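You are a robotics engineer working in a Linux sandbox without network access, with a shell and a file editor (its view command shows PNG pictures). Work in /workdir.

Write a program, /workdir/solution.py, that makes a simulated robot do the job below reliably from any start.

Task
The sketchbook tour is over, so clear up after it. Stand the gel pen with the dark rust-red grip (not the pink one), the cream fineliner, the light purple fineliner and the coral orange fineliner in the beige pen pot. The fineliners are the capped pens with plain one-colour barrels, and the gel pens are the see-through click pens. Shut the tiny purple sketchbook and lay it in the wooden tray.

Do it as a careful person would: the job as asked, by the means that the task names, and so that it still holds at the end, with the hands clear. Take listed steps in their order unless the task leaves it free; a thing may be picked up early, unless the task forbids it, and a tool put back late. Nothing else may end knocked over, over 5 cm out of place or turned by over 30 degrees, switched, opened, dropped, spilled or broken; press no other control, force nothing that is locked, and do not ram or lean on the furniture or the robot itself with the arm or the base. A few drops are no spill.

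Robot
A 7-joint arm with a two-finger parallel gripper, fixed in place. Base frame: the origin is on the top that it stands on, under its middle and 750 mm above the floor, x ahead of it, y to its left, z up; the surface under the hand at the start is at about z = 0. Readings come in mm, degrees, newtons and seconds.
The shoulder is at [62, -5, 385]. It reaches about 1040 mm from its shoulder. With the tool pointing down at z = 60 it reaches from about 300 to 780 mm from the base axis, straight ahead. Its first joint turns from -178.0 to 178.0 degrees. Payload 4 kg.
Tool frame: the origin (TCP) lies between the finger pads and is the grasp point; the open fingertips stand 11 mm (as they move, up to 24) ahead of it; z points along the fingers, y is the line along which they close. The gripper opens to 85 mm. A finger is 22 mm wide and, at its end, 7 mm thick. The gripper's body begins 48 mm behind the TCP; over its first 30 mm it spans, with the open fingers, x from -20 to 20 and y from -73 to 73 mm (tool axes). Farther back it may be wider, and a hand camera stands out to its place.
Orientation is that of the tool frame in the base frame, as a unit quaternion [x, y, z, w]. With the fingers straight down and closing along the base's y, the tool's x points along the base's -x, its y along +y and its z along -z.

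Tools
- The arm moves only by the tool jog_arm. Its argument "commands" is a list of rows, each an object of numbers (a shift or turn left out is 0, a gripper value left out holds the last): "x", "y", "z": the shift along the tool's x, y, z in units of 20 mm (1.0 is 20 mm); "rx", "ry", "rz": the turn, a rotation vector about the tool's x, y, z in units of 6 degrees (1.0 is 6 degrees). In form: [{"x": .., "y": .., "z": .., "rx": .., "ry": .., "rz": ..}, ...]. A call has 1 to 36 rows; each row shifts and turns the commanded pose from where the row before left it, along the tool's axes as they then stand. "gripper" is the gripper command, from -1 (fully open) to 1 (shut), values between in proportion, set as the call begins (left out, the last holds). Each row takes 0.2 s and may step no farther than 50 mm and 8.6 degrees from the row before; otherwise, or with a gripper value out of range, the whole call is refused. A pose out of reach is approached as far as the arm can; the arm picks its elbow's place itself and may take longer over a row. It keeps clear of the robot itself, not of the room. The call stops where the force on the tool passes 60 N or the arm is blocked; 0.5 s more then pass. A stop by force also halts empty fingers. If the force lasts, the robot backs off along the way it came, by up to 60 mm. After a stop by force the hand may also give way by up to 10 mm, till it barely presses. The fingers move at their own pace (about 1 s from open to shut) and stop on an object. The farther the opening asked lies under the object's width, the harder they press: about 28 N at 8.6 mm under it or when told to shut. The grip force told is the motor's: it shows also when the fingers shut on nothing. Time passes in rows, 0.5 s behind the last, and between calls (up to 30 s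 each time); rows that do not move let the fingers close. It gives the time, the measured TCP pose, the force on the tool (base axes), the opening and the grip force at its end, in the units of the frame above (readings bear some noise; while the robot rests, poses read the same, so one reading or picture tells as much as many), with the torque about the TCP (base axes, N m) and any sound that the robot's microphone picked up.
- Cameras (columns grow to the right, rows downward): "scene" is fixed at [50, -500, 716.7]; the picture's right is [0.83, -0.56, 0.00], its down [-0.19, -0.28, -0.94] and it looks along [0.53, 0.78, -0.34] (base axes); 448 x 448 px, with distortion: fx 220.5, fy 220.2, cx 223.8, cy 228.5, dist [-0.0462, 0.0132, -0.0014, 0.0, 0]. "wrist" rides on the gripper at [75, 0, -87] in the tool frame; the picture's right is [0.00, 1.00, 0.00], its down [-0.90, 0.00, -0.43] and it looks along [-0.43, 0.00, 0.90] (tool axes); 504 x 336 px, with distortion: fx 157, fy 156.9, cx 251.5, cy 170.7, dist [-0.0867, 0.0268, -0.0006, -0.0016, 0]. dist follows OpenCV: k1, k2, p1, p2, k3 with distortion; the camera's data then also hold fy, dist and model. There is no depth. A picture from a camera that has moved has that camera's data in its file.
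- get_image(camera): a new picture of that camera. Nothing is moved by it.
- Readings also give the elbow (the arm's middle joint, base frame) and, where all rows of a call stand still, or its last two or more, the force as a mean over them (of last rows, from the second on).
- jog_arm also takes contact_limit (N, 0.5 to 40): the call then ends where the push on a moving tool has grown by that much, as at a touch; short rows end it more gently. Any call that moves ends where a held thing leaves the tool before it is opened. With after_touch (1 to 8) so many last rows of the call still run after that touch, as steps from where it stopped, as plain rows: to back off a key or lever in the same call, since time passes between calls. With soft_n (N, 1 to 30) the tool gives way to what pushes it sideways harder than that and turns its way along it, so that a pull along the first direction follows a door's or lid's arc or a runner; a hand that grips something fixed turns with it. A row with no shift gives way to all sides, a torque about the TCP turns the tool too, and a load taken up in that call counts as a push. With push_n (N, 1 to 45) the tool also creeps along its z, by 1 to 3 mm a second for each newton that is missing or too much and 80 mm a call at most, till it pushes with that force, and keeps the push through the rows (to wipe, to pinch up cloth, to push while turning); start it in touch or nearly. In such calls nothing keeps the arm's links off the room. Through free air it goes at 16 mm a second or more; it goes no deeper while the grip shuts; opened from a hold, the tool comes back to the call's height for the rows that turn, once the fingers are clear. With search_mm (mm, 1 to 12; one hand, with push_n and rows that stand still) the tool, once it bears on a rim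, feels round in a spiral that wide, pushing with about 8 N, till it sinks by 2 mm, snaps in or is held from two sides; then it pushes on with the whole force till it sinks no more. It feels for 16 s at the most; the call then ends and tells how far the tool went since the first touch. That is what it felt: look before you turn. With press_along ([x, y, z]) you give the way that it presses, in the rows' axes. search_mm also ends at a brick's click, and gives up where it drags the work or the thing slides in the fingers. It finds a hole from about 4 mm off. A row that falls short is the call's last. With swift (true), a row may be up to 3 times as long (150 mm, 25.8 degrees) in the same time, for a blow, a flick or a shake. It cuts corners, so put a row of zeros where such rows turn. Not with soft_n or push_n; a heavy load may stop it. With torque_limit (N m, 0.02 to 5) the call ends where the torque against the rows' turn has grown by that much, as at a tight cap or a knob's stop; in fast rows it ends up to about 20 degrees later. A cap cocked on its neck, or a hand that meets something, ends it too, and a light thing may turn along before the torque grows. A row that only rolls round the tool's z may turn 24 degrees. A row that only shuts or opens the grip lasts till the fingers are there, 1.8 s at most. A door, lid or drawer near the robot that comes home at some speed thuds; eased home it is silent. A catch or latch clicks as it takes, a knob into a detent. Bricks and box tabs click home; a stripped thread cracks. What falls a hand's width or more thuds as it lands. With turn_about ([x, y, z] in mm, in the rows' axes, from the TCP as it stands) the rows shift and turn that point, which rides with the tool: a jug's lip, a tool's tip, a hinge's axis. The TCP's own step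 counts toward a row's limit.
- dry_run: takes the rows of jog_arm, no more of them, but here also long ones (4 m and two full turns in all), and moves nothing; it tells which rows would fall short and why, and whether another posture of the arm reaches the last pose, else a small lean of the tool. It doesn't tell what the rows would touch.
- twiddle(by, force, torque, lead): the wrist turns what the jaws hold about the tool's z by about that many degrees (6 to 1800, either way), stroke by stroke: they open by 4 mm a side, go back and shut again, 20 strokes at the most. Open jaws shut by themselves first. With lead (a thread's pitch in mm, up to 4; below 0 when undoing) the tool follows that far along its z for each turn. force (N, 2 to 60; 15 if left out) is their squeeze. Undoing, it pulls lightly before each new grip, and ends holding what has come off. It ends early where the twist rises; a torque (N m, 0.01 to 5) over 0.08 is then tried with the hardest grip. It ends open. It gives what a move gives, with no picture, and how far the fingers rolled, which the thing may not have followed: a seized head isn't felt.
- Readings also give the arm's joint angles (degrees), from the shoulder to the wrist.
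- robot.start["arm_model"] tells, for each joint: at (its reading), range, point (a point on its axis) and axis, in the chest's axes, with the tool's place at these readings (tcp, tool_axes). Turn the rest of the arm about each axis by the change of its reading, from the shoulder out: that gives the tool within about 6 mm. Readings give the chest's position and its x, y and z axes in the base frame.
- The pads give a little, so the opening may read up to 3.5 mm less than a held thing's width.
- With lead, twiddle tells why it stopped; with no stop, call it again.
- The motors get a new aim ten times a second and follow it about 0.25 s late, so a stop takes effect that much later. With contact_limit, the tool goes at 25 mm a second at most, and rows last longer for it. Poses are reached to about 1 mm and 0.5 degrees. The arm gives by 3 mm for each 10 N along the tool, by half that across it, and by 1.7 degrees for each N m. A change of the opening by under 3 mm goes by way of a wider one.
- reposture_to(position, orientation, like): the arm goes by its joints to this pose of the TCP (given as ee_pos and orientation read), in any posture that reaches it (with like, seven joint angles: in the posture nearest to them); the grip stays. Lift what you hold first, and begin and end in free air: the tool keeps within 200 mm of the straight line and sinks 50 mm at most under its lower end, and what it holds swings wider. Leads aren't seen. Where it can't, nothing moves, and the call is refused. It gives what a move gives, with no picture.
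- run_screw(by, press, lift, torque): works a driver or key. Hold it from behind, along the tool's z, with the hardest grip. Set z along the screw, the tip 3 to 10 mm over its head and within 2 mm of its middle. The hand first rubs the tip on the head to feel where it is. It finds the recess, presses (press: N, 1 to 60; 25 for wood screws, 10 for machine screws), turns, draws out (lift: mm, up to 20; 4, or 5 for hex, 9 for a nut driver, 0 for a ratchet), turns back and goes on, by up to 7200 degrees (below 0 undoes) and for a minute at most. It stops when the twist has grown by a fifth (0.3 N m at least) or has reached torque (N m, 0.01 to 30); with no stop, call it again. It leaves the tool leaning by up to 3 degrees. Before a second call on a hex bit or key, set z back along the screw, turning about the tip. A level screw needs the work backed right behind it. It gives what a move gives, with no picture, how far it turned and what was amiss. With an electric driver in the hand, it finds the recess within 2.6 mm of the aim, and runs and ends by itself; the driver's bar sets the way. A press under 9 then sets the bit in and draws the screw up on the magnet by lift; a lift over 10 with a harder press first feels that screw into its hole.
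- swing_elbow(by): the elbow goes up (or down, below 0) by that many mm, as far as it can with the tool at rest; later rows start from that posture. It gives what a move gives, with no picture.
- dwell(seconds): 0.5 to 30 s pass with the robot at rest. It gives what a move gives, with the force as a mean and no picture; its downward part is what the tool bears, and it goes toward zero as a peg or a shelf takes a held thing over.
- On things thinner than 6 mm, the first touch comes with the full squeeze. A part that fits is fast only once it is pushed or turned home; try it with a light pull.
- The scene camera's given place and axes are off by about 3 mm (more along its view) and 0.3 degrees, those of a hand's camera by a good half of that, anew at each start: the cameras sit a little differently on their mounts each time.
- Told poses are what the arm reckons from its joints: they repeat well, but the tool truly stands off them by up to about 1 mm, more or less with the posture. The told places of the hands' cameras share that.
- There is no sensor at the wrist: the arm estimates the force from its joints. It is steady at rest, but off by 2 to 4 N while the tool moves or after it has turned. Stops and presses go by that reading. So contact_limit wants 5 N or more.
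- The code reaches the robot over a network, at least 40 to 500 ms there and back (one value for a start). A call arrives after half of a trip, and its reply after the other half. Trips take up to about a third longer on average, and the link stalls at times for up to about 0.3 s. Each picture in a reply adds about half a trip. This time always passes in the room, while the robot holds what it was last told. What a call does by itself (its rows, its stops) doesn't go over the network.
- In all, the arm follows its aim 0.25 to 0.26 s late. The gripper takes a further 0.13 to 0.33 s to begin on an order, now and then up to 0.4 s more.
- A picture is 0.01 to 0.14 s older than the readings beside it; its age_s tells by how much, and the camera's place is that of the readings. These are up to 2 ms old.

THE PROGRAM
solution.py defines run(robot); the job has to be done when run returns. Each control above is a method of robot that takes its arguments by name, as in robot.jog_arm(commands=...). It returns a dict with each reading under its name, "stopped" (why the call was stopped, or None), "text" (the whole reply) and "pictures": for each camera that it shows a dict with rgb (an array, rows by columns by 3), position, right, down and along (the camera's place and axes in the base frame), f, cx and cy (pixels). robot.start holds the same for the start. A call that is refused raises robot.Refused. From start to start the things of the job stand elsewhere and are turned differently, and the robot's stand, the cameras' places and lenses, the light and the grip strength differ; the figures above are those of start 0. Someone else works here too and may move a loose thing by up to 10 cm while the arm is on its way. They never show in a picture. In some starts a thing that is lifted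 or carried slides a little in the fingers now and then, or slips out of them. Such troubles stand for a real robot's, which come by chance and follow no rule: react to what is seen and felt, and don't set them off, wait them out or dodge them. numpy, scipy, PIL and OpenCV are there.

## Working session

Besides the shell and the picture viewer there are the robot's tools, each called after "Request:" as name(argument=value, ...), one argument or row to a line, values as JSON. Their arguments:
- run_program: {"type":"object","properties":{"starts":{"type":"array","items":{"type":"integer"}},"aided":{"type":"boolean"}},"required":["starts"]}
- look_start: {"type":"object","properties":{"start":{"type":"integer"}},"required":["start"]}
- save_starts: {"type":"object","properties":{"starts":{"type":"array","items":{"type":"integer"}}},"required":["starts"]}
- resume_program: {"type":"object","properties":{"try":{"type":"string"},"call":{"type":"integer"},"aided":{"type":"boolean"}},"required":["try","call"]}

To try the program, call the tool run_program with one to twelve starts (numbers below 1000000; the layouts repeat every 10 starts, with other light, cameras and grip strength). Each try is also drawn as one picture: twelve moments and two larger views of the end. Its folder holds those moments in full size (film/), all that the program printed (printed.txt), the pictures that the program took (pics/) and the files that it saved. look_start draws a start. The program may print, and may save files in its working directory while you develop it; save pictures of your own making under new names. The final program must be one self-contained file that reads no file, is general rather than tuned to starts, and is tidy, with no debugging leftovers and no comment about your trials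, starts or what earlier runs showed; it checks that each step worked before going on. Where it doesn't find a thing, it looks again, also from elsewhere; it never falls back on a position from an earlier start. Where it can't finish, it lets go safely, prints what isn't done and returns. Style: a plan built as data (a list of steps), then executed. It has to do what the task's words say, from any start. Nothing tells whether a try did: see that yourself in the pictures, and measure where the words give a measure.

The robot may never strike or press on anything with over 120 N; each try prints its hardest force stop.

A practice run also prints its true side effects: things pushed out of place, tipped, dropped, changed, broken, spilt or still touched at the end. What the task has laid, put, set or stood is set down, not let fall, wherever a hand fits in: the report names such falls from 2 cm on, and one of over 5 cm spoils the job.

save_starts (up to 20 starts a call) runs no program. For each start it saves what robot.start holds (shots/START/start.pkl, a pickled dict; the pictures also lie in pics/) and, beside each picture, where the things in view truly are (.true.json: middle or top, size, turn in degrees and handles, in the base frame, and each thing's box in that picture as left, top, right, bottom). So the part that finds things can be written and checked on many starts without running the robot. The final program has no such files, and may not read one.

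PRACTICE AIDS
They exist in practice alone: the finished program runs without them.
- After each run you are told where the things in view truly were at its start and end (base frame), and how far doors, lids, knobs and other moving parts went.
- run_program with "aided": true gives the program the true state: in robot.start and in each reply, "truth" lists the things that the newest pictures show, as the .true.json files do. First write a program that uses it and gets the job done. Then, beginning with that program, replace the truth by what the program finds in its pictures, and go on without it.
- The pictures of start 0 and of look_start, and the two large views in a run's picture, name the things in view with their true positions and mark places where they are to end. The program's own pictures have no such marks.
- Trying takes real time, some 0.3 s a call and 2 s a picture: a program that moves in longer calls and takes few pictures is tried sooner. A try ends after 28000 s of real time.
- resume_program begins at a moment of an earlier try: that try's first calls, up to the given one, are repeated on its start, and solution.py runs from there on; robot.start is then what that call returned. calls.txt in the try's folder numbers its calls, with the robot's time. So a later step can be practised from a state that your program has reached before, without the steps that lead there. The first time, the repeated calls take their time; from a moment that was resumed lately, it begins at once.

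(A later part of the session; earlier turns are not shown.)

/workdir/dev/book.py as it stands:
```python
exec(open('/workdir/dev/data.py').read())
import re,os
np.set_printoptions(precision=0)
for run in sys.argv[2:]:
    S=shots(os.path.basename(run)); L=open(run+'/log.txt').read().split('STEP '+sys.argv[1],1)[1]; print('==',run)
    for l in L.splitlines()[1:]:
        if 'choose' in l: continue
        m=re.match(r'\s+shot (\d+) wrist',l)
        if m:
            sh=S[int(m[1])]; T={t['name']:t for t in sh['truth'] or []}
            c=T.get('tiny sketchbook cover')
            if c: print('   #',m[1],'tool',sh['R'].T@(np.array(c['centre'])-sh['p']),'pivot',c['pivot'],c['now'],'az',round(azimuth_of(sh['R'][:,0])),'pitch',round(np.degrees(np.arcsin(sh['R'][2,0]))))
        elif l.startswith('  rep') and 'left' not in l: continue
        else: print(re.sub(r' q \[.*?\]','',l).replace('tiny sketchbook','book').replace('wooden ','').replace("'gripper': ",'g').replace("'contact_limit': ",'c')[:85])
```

Request:
run_program(
  starts=[119,116,115,110,114],
  aided=true,
)

```text
start 119: the program ran to its end; ended at 344 s after 178 calls; force stops 0; side effects: none; picture: runs/026_start119/film.png
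truly, at the start (base frame, mm): gel pen middle [531.0, 134.0, 6.0], turned -97.0 degrees; pen pot middle [330.0, 414.0, 44.0], turned -157.0 degrees; fineliner pen middle [696.0, 312.0, 5.0], turned -168.0 degrees; fineliner pen middle [674.0, 295.0, 5.0], turned -179.0 degrees; fineliner pen middle [663.0, 332.0, 5.0], turned 0.0 degrees; tiny sketchbook cover middle [560.0, 270.0, 18.0], turned to 115.0 degrees (shut 0.0, open 180.0); wooden display tray middle [160.0, 288.0, 9.0], turned -165.0 degrees; tiny notebook cover middle [438.0, 10.0, 7.0], turned to -0.0 degrees (shut 0.0, open 180.0); fineliner pen middle [659.0, -65.0, 5.0], turned 47.0 degrees; fineliner pen middle [669.0, -43.0, 5.0], turned 46.0 degrees; fineliner pen middle [679.0, -22.0, 5.0], turned 44.0 degrees; tin lid middle [354.0, -85.0, 26.0], turned -125.0 degrees; lamp arm middle [875.0, 142.0, 428.0], turned to -0.0 degrees (shut 0.0, open 50.0); light gel pen middle [521.0, 158.0, 6.0], turned -92.0 degrees; navy gel pen middle [543.0, 173.0, 6.0], turned -89.0 degrees; round tin middle [354.0, -85.0, 14.0], turned -125.0 degrees
truly, at the end (base frame, mm): gel pen middle [328.0, 420.0, 58.0], turned 0.0 degrees; pen pot middle [330.0, 414.0, 44.0], turned -157.0 degrees; fineliner pen middle [310.0, 427.0, 75.0], turned 26.0 degrees; fineliner pen middle [330.0, 439.0, 76.0], turned 26.0 degrees; fineliner pen middle [304.0, 417.0, 76.0], turned 27.0 degrees; tiny sketchbook cover middle [157.0, 288.0, 14.0], turned to -0.0 degrees (shut 0.0, open 180.0); tiny sketchbook middle [158.0, 288.0, 8.0], turned -105.0 degrees; wooden display tray middle [159.0, 292.0, 9.0], turned -165.0 degrees; rust pen button middle [309.0, 455.0, 114.0], slid to -0.0 (shut 0.0, open 6.0); drawing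 card middle [329.0, 96.0, 0.0], turned -131.0 degrees; drawing card middle [244.0, 18.0, 0.0], turned -142.0 degrees; gel pen middle [521.0, 194.0, 7.0], turned 93.0 degrees; light gel pen middle [521.0, 158.0, 6.0], turned -92.0 degrees; cobalt gel pen middle [546.0, 222.0, 7.0], turned 106.0 degrees; navy gel pen middle [543.0, 173.0, 6.0], turned -89.0 degrees; tiny notebook cover middle [438.0, 10.0, 7.0], turned to -0.0 degrees (shut 0.0, open 180.0)
truly, parts that move: tiny sketchbook cover turns from 0 (shut) to 180 (open) degrees: 115 at the start, -0 to 115 on the way, -0 at the end; tiny notebook cover turns from 0 (shut) to 180 (open) degrees: -0 at the start, -0 to -0 on the way, -0 at the end; lamp arm turns from 0 (shut) to 50 (open) degrees: -0 at the start, -0 to -0 on the way, -0 at the end; fourteenth tiny sketchbook leaf turns from 0 (shut) to 180 (open) degrees: -0 at the start, -0 to -0 on the way, -0 at the end; tiny sketchbook charm turns from -70 (shut) to 70 (open) degrees: 0 at the start, -70 to 0.3 on the way, -0 at the end; navy pen button slides from 0 (shut) to 6 (open) mm: -0 at the start, -0 to -0 on the way, -0 at the end; sky pen button slides from 0 (shut) to 6 (open) mm: -0 at the start, -0 to -0 on the way, -0 at the end; rust pen button slides from 0 (shut) to 6 (open) mm: -0 at the start, -0 to -0 on the way, -0 at the end
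All done.

start 116: the program ran to its end; ended at 306 s after 183 calls; force stops 0; side effects: none; picture: runs/026_start116/film.png
truly, at the start (base frame, mm): gel pen middle [531.0, 134.0, 6.0], turned -97.0 degrees; pen pot middle [530.0, 387.0, 44.0], turned 51.0 degrees; fineliner pen middle [696.0, 312.0, 5.0], turned -168.0 degrees; fineliner pen middle [674.0, 295.0, 5.0], turned -179.0 degrees; fineliner pen middle [663.0, 332.0, 5.0], turned 0.0 degrees; tiny sketchbook cover middle [560.0, 270.0, 18.0], turned to 115.0 degrees (shut 0.0, open 180.0); wooden display tray middle [299.0, 405.0, 9.0], turned -115.0 degrees; tiny notebook cover middle [438.0, 10.0, 7.0], turned to -0.0 degrees (shut 0.0, open 180.0); light gel pen middle [521.0, 158.0, 6.0], turned -92.0 degrees; navy gel pen middle [543.0, 173.0, 6.0], turned -89.0 degrees; gel pen middle [521.0, 193.0, 7.0], turned 93.0 degrees; tin lid middle [354.0, -85.0, 26.0], turned -125.0 degrees; fineliner pen middle [669.0, -44.0, 5.0], turned 46.0 degrees; fineliner pen middle [679.0, -22.0, 5.0], turned 44.0 degrees; fineliner pen middle [659.0, -65.0, 5.0], turned 47.0 degrees; cobalt gel pen middle [546.0, 222.0, 7.0], turned 106.0 degrees
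truly, at the end (base frame, mm): gel pen middle [530.0, 395.0, 58.0], turned -4.0 degrees; pen pot middle [530.0, 387.0, 44.0], turned 51.0 degrees; fineliner pen middle [537.0, 410.0, 74.0], turned 16.0 degrees; fineliner pen middle [505.0, 395.0, 75.0], turned 11.0 degrees; tiny sketchbook cover middle [298.0, 404.0, 14.0], turned to -0.0 degrees (shut 0.0, open 180.0); wooden display tray middle [301.0, 406.0, 9.0], turned -115.0 degrees; coral pen button middle [453.0, 189.0, 5.0], slid to -0.0 (shut 0.0, open 6.0); cobalt pen button middle [480.0, 203.0, 5.0], slid to -0.0 (shut 0.0, open 6.0); drawing card middle [329.0, 95.0, 0.0], turned -131.0 degrees; gel pen middle [521.0, 193.0, 7.0], turned 93.0 degrees; cobalt gel pen middle [546.0, 222.0, 7.0], turned 106.0 degrees; light gel pen middle [521.0, 158.0, 6.0], turned -92.0 degrees; drawing card middle [244.0, 18.0, 0.0], turned -142.0 degrees; navy gel pen middle [543.0, 173.0, 6.0], turned -89.0 degrees; fineliner pen middle [635.0, 268.0, 5.0], turned 165.0 degrees
truly, parts that move: tiny sketchbook cover turns from 0 (shut) to 180 (open) degrees: 115 at the start, -0 to 115 on the way, -0 at the end; tiny notebook cover turns from 0 (shut) to 180 (open) degrees: -0 at the start, -0 to -0 on the way, -0 at the end; fourteenth tiny sketchbook leaf turns from 0 (shut) to 180 (open) degrees: -0 at the start, -0 to -0 on the way, -0 at the end; tiny sketchbook charm turns from -70 (shut) to 70 (open) degrees: 0 at the start, -70 to 0.4 on the way, -0 at the end; navy pen button slides from 0 (shut) to 6 (open) mm: -0 at the start, -0 to -0 on the way, -0 at the end; rust pen button slides from 0 (shut) to 6 (open) mm: -0 at the start, -0 to -0 on the way, -0 at the end; sky pen button slides from 0 (shut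) to 6 (open) mm: -0 at the start, -0 to -0 on the way, -0 at the end; coral pen button slides from 0 (shut) to 6 (open) mm: -0 at the start, -0 to -0 on the way, -0 at the end
All done.

start 115: the program ran to its end; ended at 360 s after 174 calls; force stops 0; side effects: none; picture: runs/026_start115/film.png
truly, at the start (base frame, mm): gel pen middle [630.0, 280.0, 6.0], turned 38.0 degrees; pen pot middle [402.0, 5.0, 44.0], turned 176.0 degrees; fineliner pen middle [387.0, 272.0, 5.0], turned -33.0 degrees; fineliner pen middle [415.0, 268.0, 5.0], turned -44.0 degrees; fineliner pen middle [397.0, 234.0, 5.0], turned 135.0 degrees; tiny sketchbook cover middle [513.0, 205.0, 18.0], turned to 115.0 degrees (shut 0.0, open 180.0); tiny sketchbook middle [486.0, 205.0, 3.0], turned 1.0 degrees; wooden display tray middle [823.0, -76.0, 9.0], turned -29.0 degrees; fourteenth tiny sketchbook leaf middle [486.0, 205.0, 9.0], turned to -0.0 degrees (shut 0.0, open 180.0); cobalt gel pen middle [557.0, 229.0, 7.0], turned -119.0 degrees; gel pen middle [595.0, 232.0, 7.0], turned -132.0 degrees; navy gel pen middle [594.0, 261.0, 6.0], turned 46.0 degrees; light gel pen middle [619.0, 257.0, 6.0], turned 43.0 degrees; pen cap middle [416.0, 233.0, 6.0], turned -60.0 degrees; fineliner pen middle [462.0, 259.0, 5.0], turned -60.0 degrees; pen cap middle [375.0, 228.0, 6.0], turned -44.0 degrees
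truly, at the end (base frame, mm): pen pot middle [402.0, 5.0, 44.0], turned 176.0 degrees; fineliner pen middle [384.0, -10.0, 73.0], turned 164.0 degrees; tiny sketchbook cover middle [804.0, -64.0, 14.0], turned to -0.0 degrees (shut 0.0, open 180.0); wooden display tray middle [825.0, -77.0, 9.0], turned -29.0 degrees; drawing card middle [800.0, 165.0, 0.0], turned 4.0 degrees; drawing card middle [915.0, 160.0, 0.0], turned -7.0 degrees; gel pen middle [595.0, 232.0, 7.0], turned -132.0 degrees; cobalt gel pen middle [557.0, 229.0, 7.0], turned -119.0 degrees; light gel pen middle [619.0, 257.0, 6.0], turned 44.0 degrees; navy gel pen middle [594.0, 261.0, 6.0], turned 46.0 degrees; tiny notebook cover middle [783.0, 302.0, 7.0], turned to -0.0 degrees (shut 0.0, open 180.0); tiny notebook middle [784.0, 303.0, 3.0], turned -8.0 degrees; picture card middle [1035.0, 165.0, 0.0], turned 9.0 degrees; tiny notebook charm middle [810.0, 329.0, 5.0], turned to 0.0 degrees (shut -70.0, open 70.0); tin lid middle [910.0, 310.0, 26.0], turned 10.0 degrees; round tin middle [910.0, 310.0, 14.0], turned 10.0 degrees
truly, parts that move: tiny sketchbook cover turns from 0 (shut) to 180 (open) degrees: 115 at the start, -0 to 115 on the way, -0 at the end; fourteenth tiny sketchbook leaf turns from 0 (shut) to 180 (open) degrees: -0 at the start, -0 to -0 on the way, -0 at the end; tiny notebook cover turns from 0 (shut) to 180 (open) degrees: -0 at the start, -0 to -0 on the way, -0 at the end; tiny sketchbook charm turns from -70 (shut) to 70 (open) degrees: 0 at the start, -70 to 1.5 on the way, -0 at the end; navy pen button slides from 0 (shut) to 6 (open) mm: -0 at the start, -0 to -0 on the way, -0 at the end; sky pen button slides from 0 (shut) to 6 (open) mm: -0 at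 the start, -0 to -0 on the way, -0 at the end; rust pen button slides from 0 (shut) to 6 (open) mm: -0 at the start, -0 to -0 on the way, -0 at the end; cobalt pen button slides from 0 (shut) to 6 (open) mm: -0 at the start, -0 to -0 on the way, -0 at the end
All done.

start 110: the program ran to its end; ended at 315 s after 187 calls; force stops 0; side effects: none; picture: runs/026_start110/film.png
truly, at the start (base frame, mm): gel pen middle [730.0, 280.0, 6.0], turned 38.0 degrees; pen pot middle [409.0, 75.0, 44.0], turned 96.0 degrees; fineliner pen middle [487.0, 272.0, 5.0], turned -33.0 degrees; fineliner pen middle [515.0, 268.0, 5.0], turned -44.0 degrees; fineliner pen middle [497.0, 234.0, 5.0], turned 135.0 degrees; tiny sketchbook cover middle [613.0, 205.0, 18.0], turned to 115.0 degrees (shut 0.0, open 180.0); wooden display tray middle [897.0, 31.0, 9.0], turned -15.0 degrees; lamp arm middle [481.0, 518.0, 428.0], turned to -0.0 degrees (shut 0.0, open 50.0); lamp cord middle [376.0, 470.0, 11.0]; pen cap middle [456.0, 225.0, 6.0], turned -33.0 degrees; pen cap middle [475.0, 228.0, 6.0], turned -44.0 degrees; pen cap middle [537.0, 276.0, 6.0], turned 135.0 degrees; pen cap middle [516.0, 233.0, 6.0], turned -60.0 degrees; fineliner pen middle [562.0, 259.0, 5.0], turned -60.0 degrees; lamp button middle [485.0, 555.0, 20.0], slid to -0.0 (shut 0.0, open 3.0); lamp plug middle [335.0, 687.0, 143.0], turned 0.0 degrees
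truly, at the end (base frame, mm): gel pen middle [408.0, 83.0, 58.0], turned -5.0 degrees; pen pot middle [409.0, 75.0, 44.0], turned 96.0 degrees; fineliner pen middle [395.0, 82.0, 69.0], turned -51.0 degrees; fineliner pen middle [410.0, 100.0, 74.0], turned 43.0 degrees; fineliner pen middle [384.0, 79.0, 75.0], turned 30.0 degrees; tiny sketchbook cover middle [856.0, 42.0, 14.0], turned to -0.0 degrees (shut 0.0, open 180.0); wooden display tray middle [897.0, 30.0, 9.0], turned -15.0 degrees; tiny sketchbook charm middle [886.0, 66.0, 10.0], turned to -0.0 degrees (shut -70.0, open 70.0); gel pen middle [695.0, 232.0, 7.0], turned -132.0 degrees; drawing card middle [900.0, 165.0, 0.0], turned 4.0 degrees; cobalt gel pen middle [657.0, 229.0, 7.0], turned -119.0 degrees; light gel pen middle [719.0, 257.0, 6.0], turned 43.0 degrees; navy gel pen middle [694.0, 261.0, 6.0], turned 46.0 degrees; fineliner pen middle [562.0, 259.0, 5.0], turned -60.0 degrees; drawing card middle [1015.0, 160.0, 0.0], turned -7.0 degrees; tiny notebook cover middle [883.0, 302.0, 7.0], turned to -0.0 degrees (shut 0.0, open 180.0)
truly, parts that move: tiny sketchbook cover turns from 0 (shut) to 180 (open) degrees: 115 at the start, -0 to 115 on the way, -0 at the end; lamp arm turns from 0 (shut) to 50 (open) degrees: -0 at the start, -0 to -0 on the way, -0 at the end; lamp button slides from 0 (shut) to 3 (open) mm: -0 at the start, -0 to -0 on the way, -0 at the end; fourteenth tiny sketchbook leaf turns from 0 (shut) to 180 (open) degrees: -0 at the start, -0 to -0 on the way, -0 at the end; tiny sketchbook charm turns from -70 (shut) to 70 (open) degrees: 0 at the start, -70 to 0.2 on the way, -0 at the end; tiny notebook cover turns from 0 (shut) to 180 (open) degrees: -0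 at the start, -0 to -0 on the way, -0 at the end; navy pen button slides from 0 (shut) to 6 (open) mm: -0 at the start, -0 to -0 on the way, -0 at the end; rust pen button slides from 0 (shut) to 6 (open) mm: -0 at the start, -0 to -0 on the way, -0 at the end
All done.

start 114: the program ran to its end; ended at 344 s after 187 calls; force stops 0; side effects: none; picture: runs/026_start114/film.png
truly, at the start (base frame, mm): gel pen middle [531.0, 134.0, 6.0], turned -97.0 degrees; pen pot middle [475.0, 511.0, 44.0], turned 99.0 degrees; fineliner pen middle [696.0, 312.0, 5.0], turned -168.0 degrees; fineliner pen middle [674.0, 295.0, 5.0], turned -179.0 degrees; fineliner pen middle [663.0, 332.0, 5.0], turned 0.0 degrees; tiny sketchbook cover middle [560.0, 270.0, 18.0], turned to 115.0 degrees (shut 0.0, open 180.0); wooden display tray middle [251.0, 254.0, 9.0], turned 99.0 degrees; tiny notebook cover middle [438.0, 10.0, 7.0], turned to -0.0 degrees (shut 0.0, open 180.0); light gel pen middle [521.0, 158.0, 6.0], turned -92.0 degrees; lamp arm middle [875.0, 142.0, 428.0], turned to -0.0 degrees (shut 0.0, open 50.0); navy gel pen middle [543.0, 173.0, 6.0], turned -89.0 degrees; fineliner pen middle [679.0, -22.0, 5.0], turned 44.0 degrees; fineliner pen middle [669.0, -43.0, 5.0], turned 46.0 degrees; gel pen middle [521.0, 194.0, 7.0], turned 93.0 degrees; fineliner pen middle [659.0, -65.0, 5.0], turned 47.0 degrees; cobalt gel pen middle [546.0, 222.0, 7.0], turned 106.0 degrees
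truly, at the end (base frame, mm): gel pen middle [476.0, 519.0, 58.0], turned -18.0 degrees; pen pot middle [475.0, 511.0, 44.0], turned 99.0 degrees; fineliner pen middle [463.0, 521.0, 68.0], turned -46.0 degrees; fineliner pen middle [482.0, 535.0, 75.0], turned 15.0 degrees; fineliner pen middle [451.0, 522.0, 77.0], turned -7.0 degrees; tiny sketchbook cover middle [250.0, 255.0, 14.0], turned to -0.0 degrees (shut 0.0, open 180.0); wooden display tray middle [251.0, 255.0, 9.0], turned 99.0 degrees; drawing card middle [329.0, 96.0, 0.0], turned -131.0 degrees; gel pen middle [521.0, 194.0, 7.0], turned 93.0 degrees; drawing card middle [244.0, 18.0, 0.0], turned -142.0 degrees; light gel pen middle [521.0, 159.0, 6.0], turned -92.0 degrees; tiny notebook cover middle [438.0, 10.0, 7.0], turned to -0.0 degrees (shut 0.0, open 180.0); cobalt gel pen middle [546.0, 222.0, 7.0], turned 106.0 degrees; tiny notebook middle [438.0, 10.0, 3.0], turned -143.0 degrees; navy gel pen middle [543.0, 173.0, 6.0], turned -89.0 degrees; tin lid middle [354.0, -85.0, 26.0], turned -125.0 degrees
truly, parts that move: tiny sketchbook cover turns from 0 (shut) to 180 (open) degrees: 115 at the start, -0 to 115 on the way, -0 at the end; tiny notebook cover turns from 0 (shut) to 180 (open) degrees: -0 at the start, -0 to -0 on the way, -0 at the end; lamp arm turns from 0 (shut) to 50 (open) degrees: -0 at the start, -0 to -0 on the way, -0 at the end; fourteenth tiny sketchbook leaf turns from 0 (shut) to 180 (open) degrees: -0 at the start, -0 to -0 on the way, -0 at the end; tiny sketchbook charm turns from -70 (shut) to 70 (open) degrees: 0 at the start, -70 to 0.9 on the way, -0 at the end; navy pen button slides from 0 (shut) to 6 (open) mm: -0 at the start, -0 to -0 on the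 way, -0 at the end; sky pen button slides from 0 (shut) to 6 (open) mm: -0 at the start, -0 to -0 on the way, -0 at the end; rust pen button slides from 0 (shut) to 6 (open) mm: -0 at the start, -0 to -0 on the way, -0 at the end
All done.
```

```bash
cd /workdir && for r in runs/026*; do python dev/book.py shut $r 2>/dev/null | grep -B1 "==\|stays\|PRINT\|find tray" | grep "==\|#\|PRINT" | cut -c1-90; done
```

```text
== runs/026_start110
   # 34 tool [-30.  -1.  68.] pivot [602.0, 205.0, 5.0] 115.0 az 1 pitch 0
   # 37 tool [-14.  -1.  65.] pivot [602.0, 205.0, 5.0] 44.0 az 0 pitch 0
   # 41 tool [-1. -2. 54.] pivot [602.0, 205.0, 5.0] -0.0 az 1 pitch 0
   # 42 tool [ 0. -0. 11.] pivot [808.0, 55.0, 166.0] -0.0 az -15 pitch 16
   # 43 tool [ 1. -0. 11.] pivot [869.0, 39.0, 68.0] 0.0 az -15 pitch 16
   # 45 tool [ 24. -11. 186.] pivot [871.0, 38.0, 14.0] -0.0 az 2 pitch 15
   # 48 tool [-24.  -0.  73.] pivot [871.0, 38.0, 14.0] -0.0 az -15 pitch 20
PRINT All done.
== runs/026_start114
   # 35 tool [28.  1. 68.] pivot [568.0, 278.0, 5.0] 115.0 az 46 pitch 0
   # 38 tool [ 4.  1. 68.] pivot [568.0, 278.0, 5.0] 41.4 az 46 pitch 0
   # 42 tool [-2.  1. 54.] pivot [568.0, 279.0, 5.0] -0.0 az 46 pitch 0
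   # 43 tool [-2.  0. 12.] pivot [182.0, 244.0, 76.0] -0.0 az 9 pitch -16
   # 44 tool [-3.  0. 12.] pivot [235.0, 252.0, 67.0] -0.0 az 9 pitch -16
   # 46 tool [128.  -2. 191.] pivot [233.0, 251.0, 14.0] 0.1 az 143 pitch 0
   # 49 tool [-7. 25. 71.] pivot [233.0, 251.0, 14.0] 0.1 az -171 pitch 0
PRINT All done.
== runs/026_start115
   # 31 tool [-31.  -0.  68.] pivot [502.0, 205.0, 5.0] 115.0 az 1 pitch 0
   # 34 tool [-15.  -0.  66.] pivot [502.0, 205.0, 5.0] 44.7 az 1 pitch 0
   # 38 tool [ 1. -0. 54.] pivot [502.0, 205.0, 5.0] -0.0 az 1 pitch 0
   # 39 tool [-1. -0. 12.] pivot [794.0, -130.0, 67.0] 0.0 az 60 pitch 16
   # 40 tool [ 1.  0. 11.] pivot [811.0, -51.0, 68.0] 0.0 az 61 pitch 16
   # 42 tool [118. -21. 190.] pivot [812.0, -50.0, 14.0] -0.0 az 39 pitch 0
   # 45 tool [ -6. -23.  71.] pivot [812.0, -50.0, 14.0] -0.0 az 61 pitch 0
PRINT All done.
== runs/026_start116
   # 31 tool [29.  0. 68.] pivot [568.0, 278.0, 5.0] 115.0 az 45 pitch 0
   # 34 tool [ 6. -1. 67.] pivot [568.0, 278.0, 5.0] 40.3 az 45 pitch 0
   # 38 tool [-1. -0. 54.] pivot [568.0, 278.0, 5.0] -0.0 az 46 pitch 0
   # 39 tool [-3. -2. 13.] pivot [220.0, 444.0, 59.0] 0.0 az -26 pitch 0
   # 40 tool [-3. -1. 12.] pivot [284.0, 412.0, 58.0] 0.0 az -25 pitch 0
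   # 42 tool [ 56.  -1. 194.] pivot [283.0, 411.0, 10.0] -0.0 az 14 pitch 0
   # 45 tool [ 1. -1. 77.] pivot [283.0, 411.0, 10.0] -0.0 az -26 pitch 0
PRINT All done.
== runs/026_start119
   # 33 tool [28.  1. 69.] pivot [568.0, 278.0, 5.0] 115.0 az 47 pitch 0
   # 36 tool [15.  1. 65.] pivot [568.0, 278.0, 5.0] 43.4 az 45 pitch 0
   # 40 tool [-1.  2. 55.] pivot [568.0, 278.0, 5.0] -0.0 az 47 pitch 0
   # 41 tool [-2. -0. 13.] pivot [150.0, 261.0, 194.0] 6.4 az 75 pitch -16
   # 42 tool [-2.  1. 12.] pivot [154.0, 275.0, 67.0] 6.7 az 74 pitch -16
   # 44 tool [126.  -3. 190.] pivot [153.0, 272.0, 14.0] -0.0 az 161 pitch 0
   # 47 tool [23. -0. 73.] pivot [153.0, 272.0, 14.0] -0.0 az 71 pitch -20
PRINT All done.
```

```bash
cd /workdir && ls && wc -l src/*.py && cat src/*.py > solution.py && python -c "import ast;ast.parse(open('solution.py').read())" && awk 'length>120' solution.py | wc -l
```

```text
dev
pics
runs
shots
solution.py
src
src_swing
src_v1
src_v2
src_v3
start0
v
   63 src/a_head.py
  267 src/b_arm.py
  162 src/c_view.py
  301 src/d_find.py
  179 src/e_eyes.py
  369 src/f_job.py
 1341 total
0
```

```bash
cd /workdir && cat src/a_head.py src/b_arm.py
```

```text
"""Clears the desk: four pens go into the pen pot, the tiny sketchbook is shut and laid in the tray.

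Lengths are in mm and angles in degrees, in the robot's base frame unless a name says otherwise.
"""
from collections import namedtuple
from contextlib import suppress
from itertools import product

import cv2
import numpy as np
from scipy import ndimage
from scipy.optimize import minimize
from scipy.spatial.transform import Rotation

UP = np.array([0.0, 0.0, 1.0])


class Setback(Exception):
    """An attempt did not work out; the step may be tried again."""


class OutOfReach(Setback):
    """No posture or way was found; nothing has moved."""


class Missing(Setback):
    """A thing was not found anywhere on the desk."""


def heading(azimuth):
    """Level unit vector(s) of the given azimuth(s)."""
    angle = np.radians(azimuth)
    return np.stack([np.cos(angle), np.sin(angle), np.zeros_like(angle)], -1)


def azimuth_of(vector):
    return float(np.degrees(np.arctan2(vector[1], vector[0])))


def at_height(point, z):
    return np.array([point[0], point[1], z], float)


def apart(a, b):
    """Level distance of two points."""
    return float(np.hypot(a[0] - b[0], a[1] - b[1]))


def wrapped(angle, period=360):
    """The equivalent angle that is nearest to zero."""
    return (angle + period / 2) % period - period / 2


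def turn(axis, angle):
    return Rotation.from_euler(axis, angle, degrees=True).as_matrix()


def tool_axes(azimuth, pitch=0.0, roll=0.0):
    """Fingers down and the camera towards the azimuth; pitch swings the fingers to that side."""
    side = heading(azimuth)
    return np.column_stack([side, np.cross(-UP, side), -UP]) @ turn("y", pitch) @ turn("x", roll)


# ---------------------------------------------------------------- moving

Pose = namedtuple("Pose", "position axes")
Option = namedtuple("Option", "cost poses detail")
Column = namedtuple("Column", "centre radius bottom top")
Wall = namedtuple("Wall", "point inward")

FULL_OPENING = 85.0
EMPTY_OPENING = 4.0
FINGER_HALF_WIDTH = 11.0
CLUTTER_HEIGHT = 45.0
STAND_BOX = np.array([[-100.0, -145.0, 0.0], [125.0, 220.0, 105.0]])
POLE_BEARING = 94.0  # The pole on the robot's own stand is in the upper arm's way from here on.
STRAIGHTEST_ELBOW = 8.0
# The hand as balls in the tool frame: x, y, z, radius.
HAND_BALLS = np.array([[82, 0, -102, 24], [-45, 0, -100, 22], [60, 30, -150, 25], [60, -30, -150, 25],
                       [0, 0, -70, 32], [0, 45, -62, 24], [0, -45, -62, 24], [0, 0, -110, 42],
                       [0, 0, -170, 45], [0, 0, -240, 48]], float)


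def fingertip_reach(opening):
    """How far the fingertips stand ahead of the TCP at this opening."""
    return float(np.interp(opening, [0, 17, 35, 50, 65, 75, 85], [24.2, 24.2, 23.3, 21.4, 18.2, 15.2, 11.2]))


class Kinematics:
    """The arm's model, to choose postures and paths before moving."""

    def __init__(self, start):
        model, chest = start["arm_model"], np.array(start["chest position"])
        self.zero = np.array(model["at"])
        self.limits = np.array(model["range"], float)
        self.limits[0, 1], self.limits[3, 0] = POLE_BEARING, STRAIGHTEST_ELBOW
        self.points = np.array(model["point"]) + chest
        self.axes = np.array(model["axis"]) / np.linalg.norm(model["axis"], axis=1, keepdims=True)
        self.tool = Pose(np.array(model["tcp"]) + chest,
                         Rotation.from_matrix(np.array(model["tool_axes"]).T).as_matrix())
        self.base = at_height(self.points[0], 0)

    def forward(self, joints):
        """The tool's pose, and a point and the axis of every joint."""
        total, shift, points, axes = np.eye(3), np.zeros(3), [], []
        turns = Rotation.from_rotvec(self.axes * (joints - self.zero)[:, None], degrees=True).as_matrix()
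        for point, axis, own in zip(self.points, self.axes, turns):
            points.append(total @ point + shift)
            axes.append(total @ axis)
            shift = shift + total @ (point - own @ point)
            total = total @ own
        return Pose(total @ self.tool.position + shift, total @ self.tool.axes), np.array(points), np.array(axes)

    def solve(self, pose, seed, free=(0, 1, 3, 4, 5, 6)):
        """Joints near the seed that give the pose, or None. With three free joints, only the wrist is placed."""
        joints, free = np.array(seed, float), list(free)
        hand_length = np.linalg.norm(self.tool.position - self.points[5])
        for _ in range(40):
            now, points, axes = self.forward(joints)
            if len(free) == 3:
                error = (pose.position - hand_length * pose.axes[:, 2] - points[5]) / 300
                slope = np.cross(axes, points[5] - points).T[:, free] / 300
            else:
                error = np.r_[(pose.position - now.position) / 300,
                              Rotation.from_matrix(pose.axes @ now.axes.T).as_rotvec()]
                slope = np.vstack([np.cross(axes, now.position - points).T / 300, axes.T])[:, free]
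            if np.linalg.norm(error) < 2e-3:
                return joints
            step = np.linalg.solve(slope.T @ slope + 1e-3 * np.eye(len(free)), slope.T @ error)
            joints[free] += np.degrees(step * min(1.0, 0.4 / (np.abs(step).max() + 1e-9)))
        return None

    def postures(self, pose):
        """Postures with the elbow well up that give the pose."""
        bearing = azimuth_of(pose.position - 300 * pose.axes[:, 2] - self.base)
        for swivel in (0, -20, 20, -40, 40):
            arm = self.solve(pose, [bearing, 45, swivel, 85, 0, 0, 0], free=(0, 1, 3))
            if arm is None:
                return
            rest = self.forward(arm)[0].axes.T @ pose.axes
            a, b, c = Rotation.from_matrix(rest).as_euler("ZYZ", degrees=True)
            for wrist in ([-a, -b, -c], [180 - a, b, 180 - c]):
                joints = self.solve(pose, np.r_[arm[:4], wrapped(np.array(wrist))])
                if joints is not None:
                    yield joints

    def margin(self, joints):
        return min((joints - self.limits[:, 0]).min(), (self.limits[:, 1] - joints).min())


class Arm:
    """Moves the tool, clear of the tall things that it has been told of."""

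    def __init__(self, robot):
        self.robot = robot
        self.state = robot.start
        self.model = Kinematics(robot.start)
        self.obstacles, self.wall = {}, None
        self.load = np.zeros((0, 4))

    @property
    def pose(self):
        return Pose(np.array(self.state["ee_pos"], float), Rotation.from_quat(self.state["orientation"]).as_matrix())

    @property
    def joints(self):
        return np.array(self.state["joint angles"], float)

    @property
    def opening(self):
        return self.state["gripper_width"]

    def arrive(self, state):
        """Takes in the readings after a move; tells whether something stopped it."""
        self.state = state
        if len(self.load) and self.opening < EMPTY_OPENING:
            raise Setback("the load has slipped out of the fingers")
        return bool(state["stopped"])

    def clearance(self, joints, opening, floor=None, ignoring=()):
        """The least gap between hand, forearm and load and the obstacles."""
        pose, points, _ = self.model.forward(joints)
        half, tip = opening / 2, fingertip_reach(opening)
        fingers = [[0, side * (half + out), tip - back, radius]
                   for side in (-1, 1) for out, back, radius in ((2, 10, 12), (10, 36, 16), (20, 60, 20))]
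        hand = np.vstack([HAND_BALLS, fingers, self.load])
        centres = np.vstack([hand[:, :3] @ pose.axes.T + pose.position, np.linspace(points[5], points[3], 5)])
        radii = np.r_[hand[:, 3], np.full(5, 52.0)]
        gaps = [np.linalg.norm(centres - np.clip(centres, *STAND_BOX), axis=1)]
        for column in (column for name, column in self.obstacles.items() if name not in ignoring):
            beside = np.linalg.norm(centres[:, :2] - column.centre[:2], axis=1) - column.radius
            beyond = np.maximum(centres[:, 2] - column.top, column.bottom - centres[:, 2])
            gaps.append(np.hypot(np.maximum(beside, 0), np.maximum(beyond, 0))
                        + np.minimum(np.maximum(beside, beyond), 0))
        if self.wall:
            gaps.append((centres - self.wall.point) @ self.wall.inward)
        if floor is not None:
            gaps.append(centres[:, 2] - floor)
        return float((np.min(gaps, axis=0) - radii).min())

    def strain(self, joints, poses, opening, ignoring):
        """What it costs to run through the poses from this posture; infinite where that cannot be done."""
        worst = 0.0
        for pose in poses:
            joints = self.model.solve(pose, joints)
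            if joints is None:
                return np.inf
            margin, gap = self.model.margin(joints), self.clearance(joints, opening, ignoring=ignoring)
            if margin < 5 or gap < 2:
                return np.inf
            worst = max(worst, 0.8 * abs(joints[2]) + 6 * max(0, 22 - margin)
                        + 4 * max(0, 18 - abs(joints[5])) + 4 * max(0, 25 - gap))
        return worst

    def load_tilt(self, goal):
        """By how much more the load would tilt half way to the goal posture than at either end."""
        if not len(self.load):
            return 0.0
        start, middle, end = (np.degrees(np.arccos(np.clip(-self.model.forward(joints)[0].axes[2, 2], -1, 1)))
                              for joints in np.linspace(self.joints, goal, 3))
        return max(0.0, middle - max(start, end))

    def choose(self, options, opening, ignoring=()):
        """The best of the options that can be carried out, and the posture to begin it in."""
        least, best = np.inf, None
        for option in sorted(options, key=lambda option: option.cost):
            if option.cost >= least:
                break
            for joints in self.model.postures(option.poses[0]):
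                cost = option.cost + 0.12 * np.abs(joints - self.joints).sum() + 8 * self.load_tilt(joints)
                if cost < least:
                    cost += self.strain(joints, option.poses, opening, ignoring)
                if cost < least:
                    least, best = cost, (option, joints)
        if best is None:
            raise OutOfReach("no clear posture reaches there")
        return best

    def jog(self, poses, step=30.0, **extras):
        """Runs straight through the poses, step mm a row; tells whether something stopped the move."""
        rows, here = [], self.pose
        for there in poses:
            shift = there.position - here.position
            spin = Rotation.from_matrix(here.axes.T @ there.axes).as_rotvec(degrees=True)
            count = int(max(1, np.ceil(np.linalg.norm(shift) / step), np.ceil(np.linalg.norm(spin) / 6)))
            for index in range(count):
                axes = here.axes @ Rotation.from_rotvec(spin * index / count, degrees=True).as_matrix()
                row = np.r_[axes.T @ shift / 20, spin / 6] / count
                rows.append(dict(zip(("x", "y", "z", "rx", "ry", "rz"), row.tolist())))
            here = there
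        return any(self.arrive(self.robot.jog_arm(commands=rows[first:first + 36], **extras))
                   for first in range(0, len(rows), 36))

    def move(self, pose, step=30.0):
        for _ in range(3):
            if self.jog([pose], step):
                raise Setback(f"a move was stopped ({self.state['stopped']})")
            if np.linalg.norm(self.pose.position - pose.position) < 5:
                return
        raise Setback("a move fell short")

    def shift(self, offset, step=30.0):
        self.move(Pose(self.pose.position + offset, self.pose.axes), step)

    def feel(self, pose, force=6.0):
        """Creeps to the pose; tells whether it touched something on the way."""
        return self.jog([pose], 2.5, contact_limit=force)

    def grip(self, opening):
        command = float(np.clip(1 - 2 * opening / FULL_OPENING, -1, 1))
        self.state = self.robot.jog_arm(commands=[{}], gripper=command)

    def detour(self, joints, lift, pull):
        """The posture with the tool lifted and drawn in towards the base, or None."""
        pose = self.model.forward(joints)[0]
        inward = heading(azimuth_of(self.model.base - pose.position))
        found = self.model.solve(Pose(pose.position + lift * UP + pull * inward, pose.axes), joints, free=(0, 1, 3))
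        return found if found is not None and self.model.margin(found) > 1 else None

    def route(self, goal):
        """Postures that lead to the goal, over the clutter and round the obstacles."""
        def gap(joints):
            return self.clearance(joints, self.opening, CLUTTER_HEIGHT)

        start = self.joints
        wanted = min(30.0, gap(start) - 3, gap(goal) - 3)
        routes = [[goal]]
        for lift, pull in ((40, 0), (0, 80), (80, 30), (130, 50), (60, 160), (190, 80), (150, 200), (60, -100)):
            routes.append([self.detour((start + goal) / 2, lift, pull), goal])
            routes.append([self.detour(start, lift, pull), goal])
            routes.append([self.detour(goal, lift, pull), goal])
            routes.append([self.detour(start, lift, pull), self.detour(goal, lift, pull), goal])
        widest, best = -np.inf, None
        for stops in routes:
            if any(stop is None for stop in stops):
                continue
            least = min(gap(joints) for a, b in zip([start] + stops, stops)
                        for joints in np.linspace(a, b, 4 + int(np.abs(b - a).max() / 5)))
            if least >= wanted:
                return stops
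            if least > widest:
                widest, best = least, stops
        if widest < min(wanted, 2.0):
            raise OutOfReach("no clear way leads there")
        return best

    def travel(self, pose, goal):
        """Goes by the joints to the pose, ending in the goal posture."""
        stops = self.route(goal)
        for stop in stops[:-1]:
            self.reposture(self.model.forward(stop)[0], stop)
        self.reposture(pose, goal)

    def reposture(self, pose, joints, splits=4):
        """One move by the joints. A long or refused one is made in two halves, a short refused one straight."""
        span = np.abs(joints - self.joints)
        if span[:6].max() <= 70:
            with suppress(self.robot.Refused):
                if self.arrive(self.robot.reposture_to(position=pose.position.tolist(), like=joints.tolist(),
                                                       orientation=Rotation.from_matrix(pose.axes).as_quat().tolist())):
                    raise Setback(f"a move was stopped ({self.state['stopped']})")
                return
        if span.max() < 20 or not splits:
            self.move(pose)
            return
        middle = (self.joints + joints) / 2
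        self.reposture(self.model.forward(middle)[0], middle, splits - 1)
        self.reposture(pose, joints, splits - 1)
```

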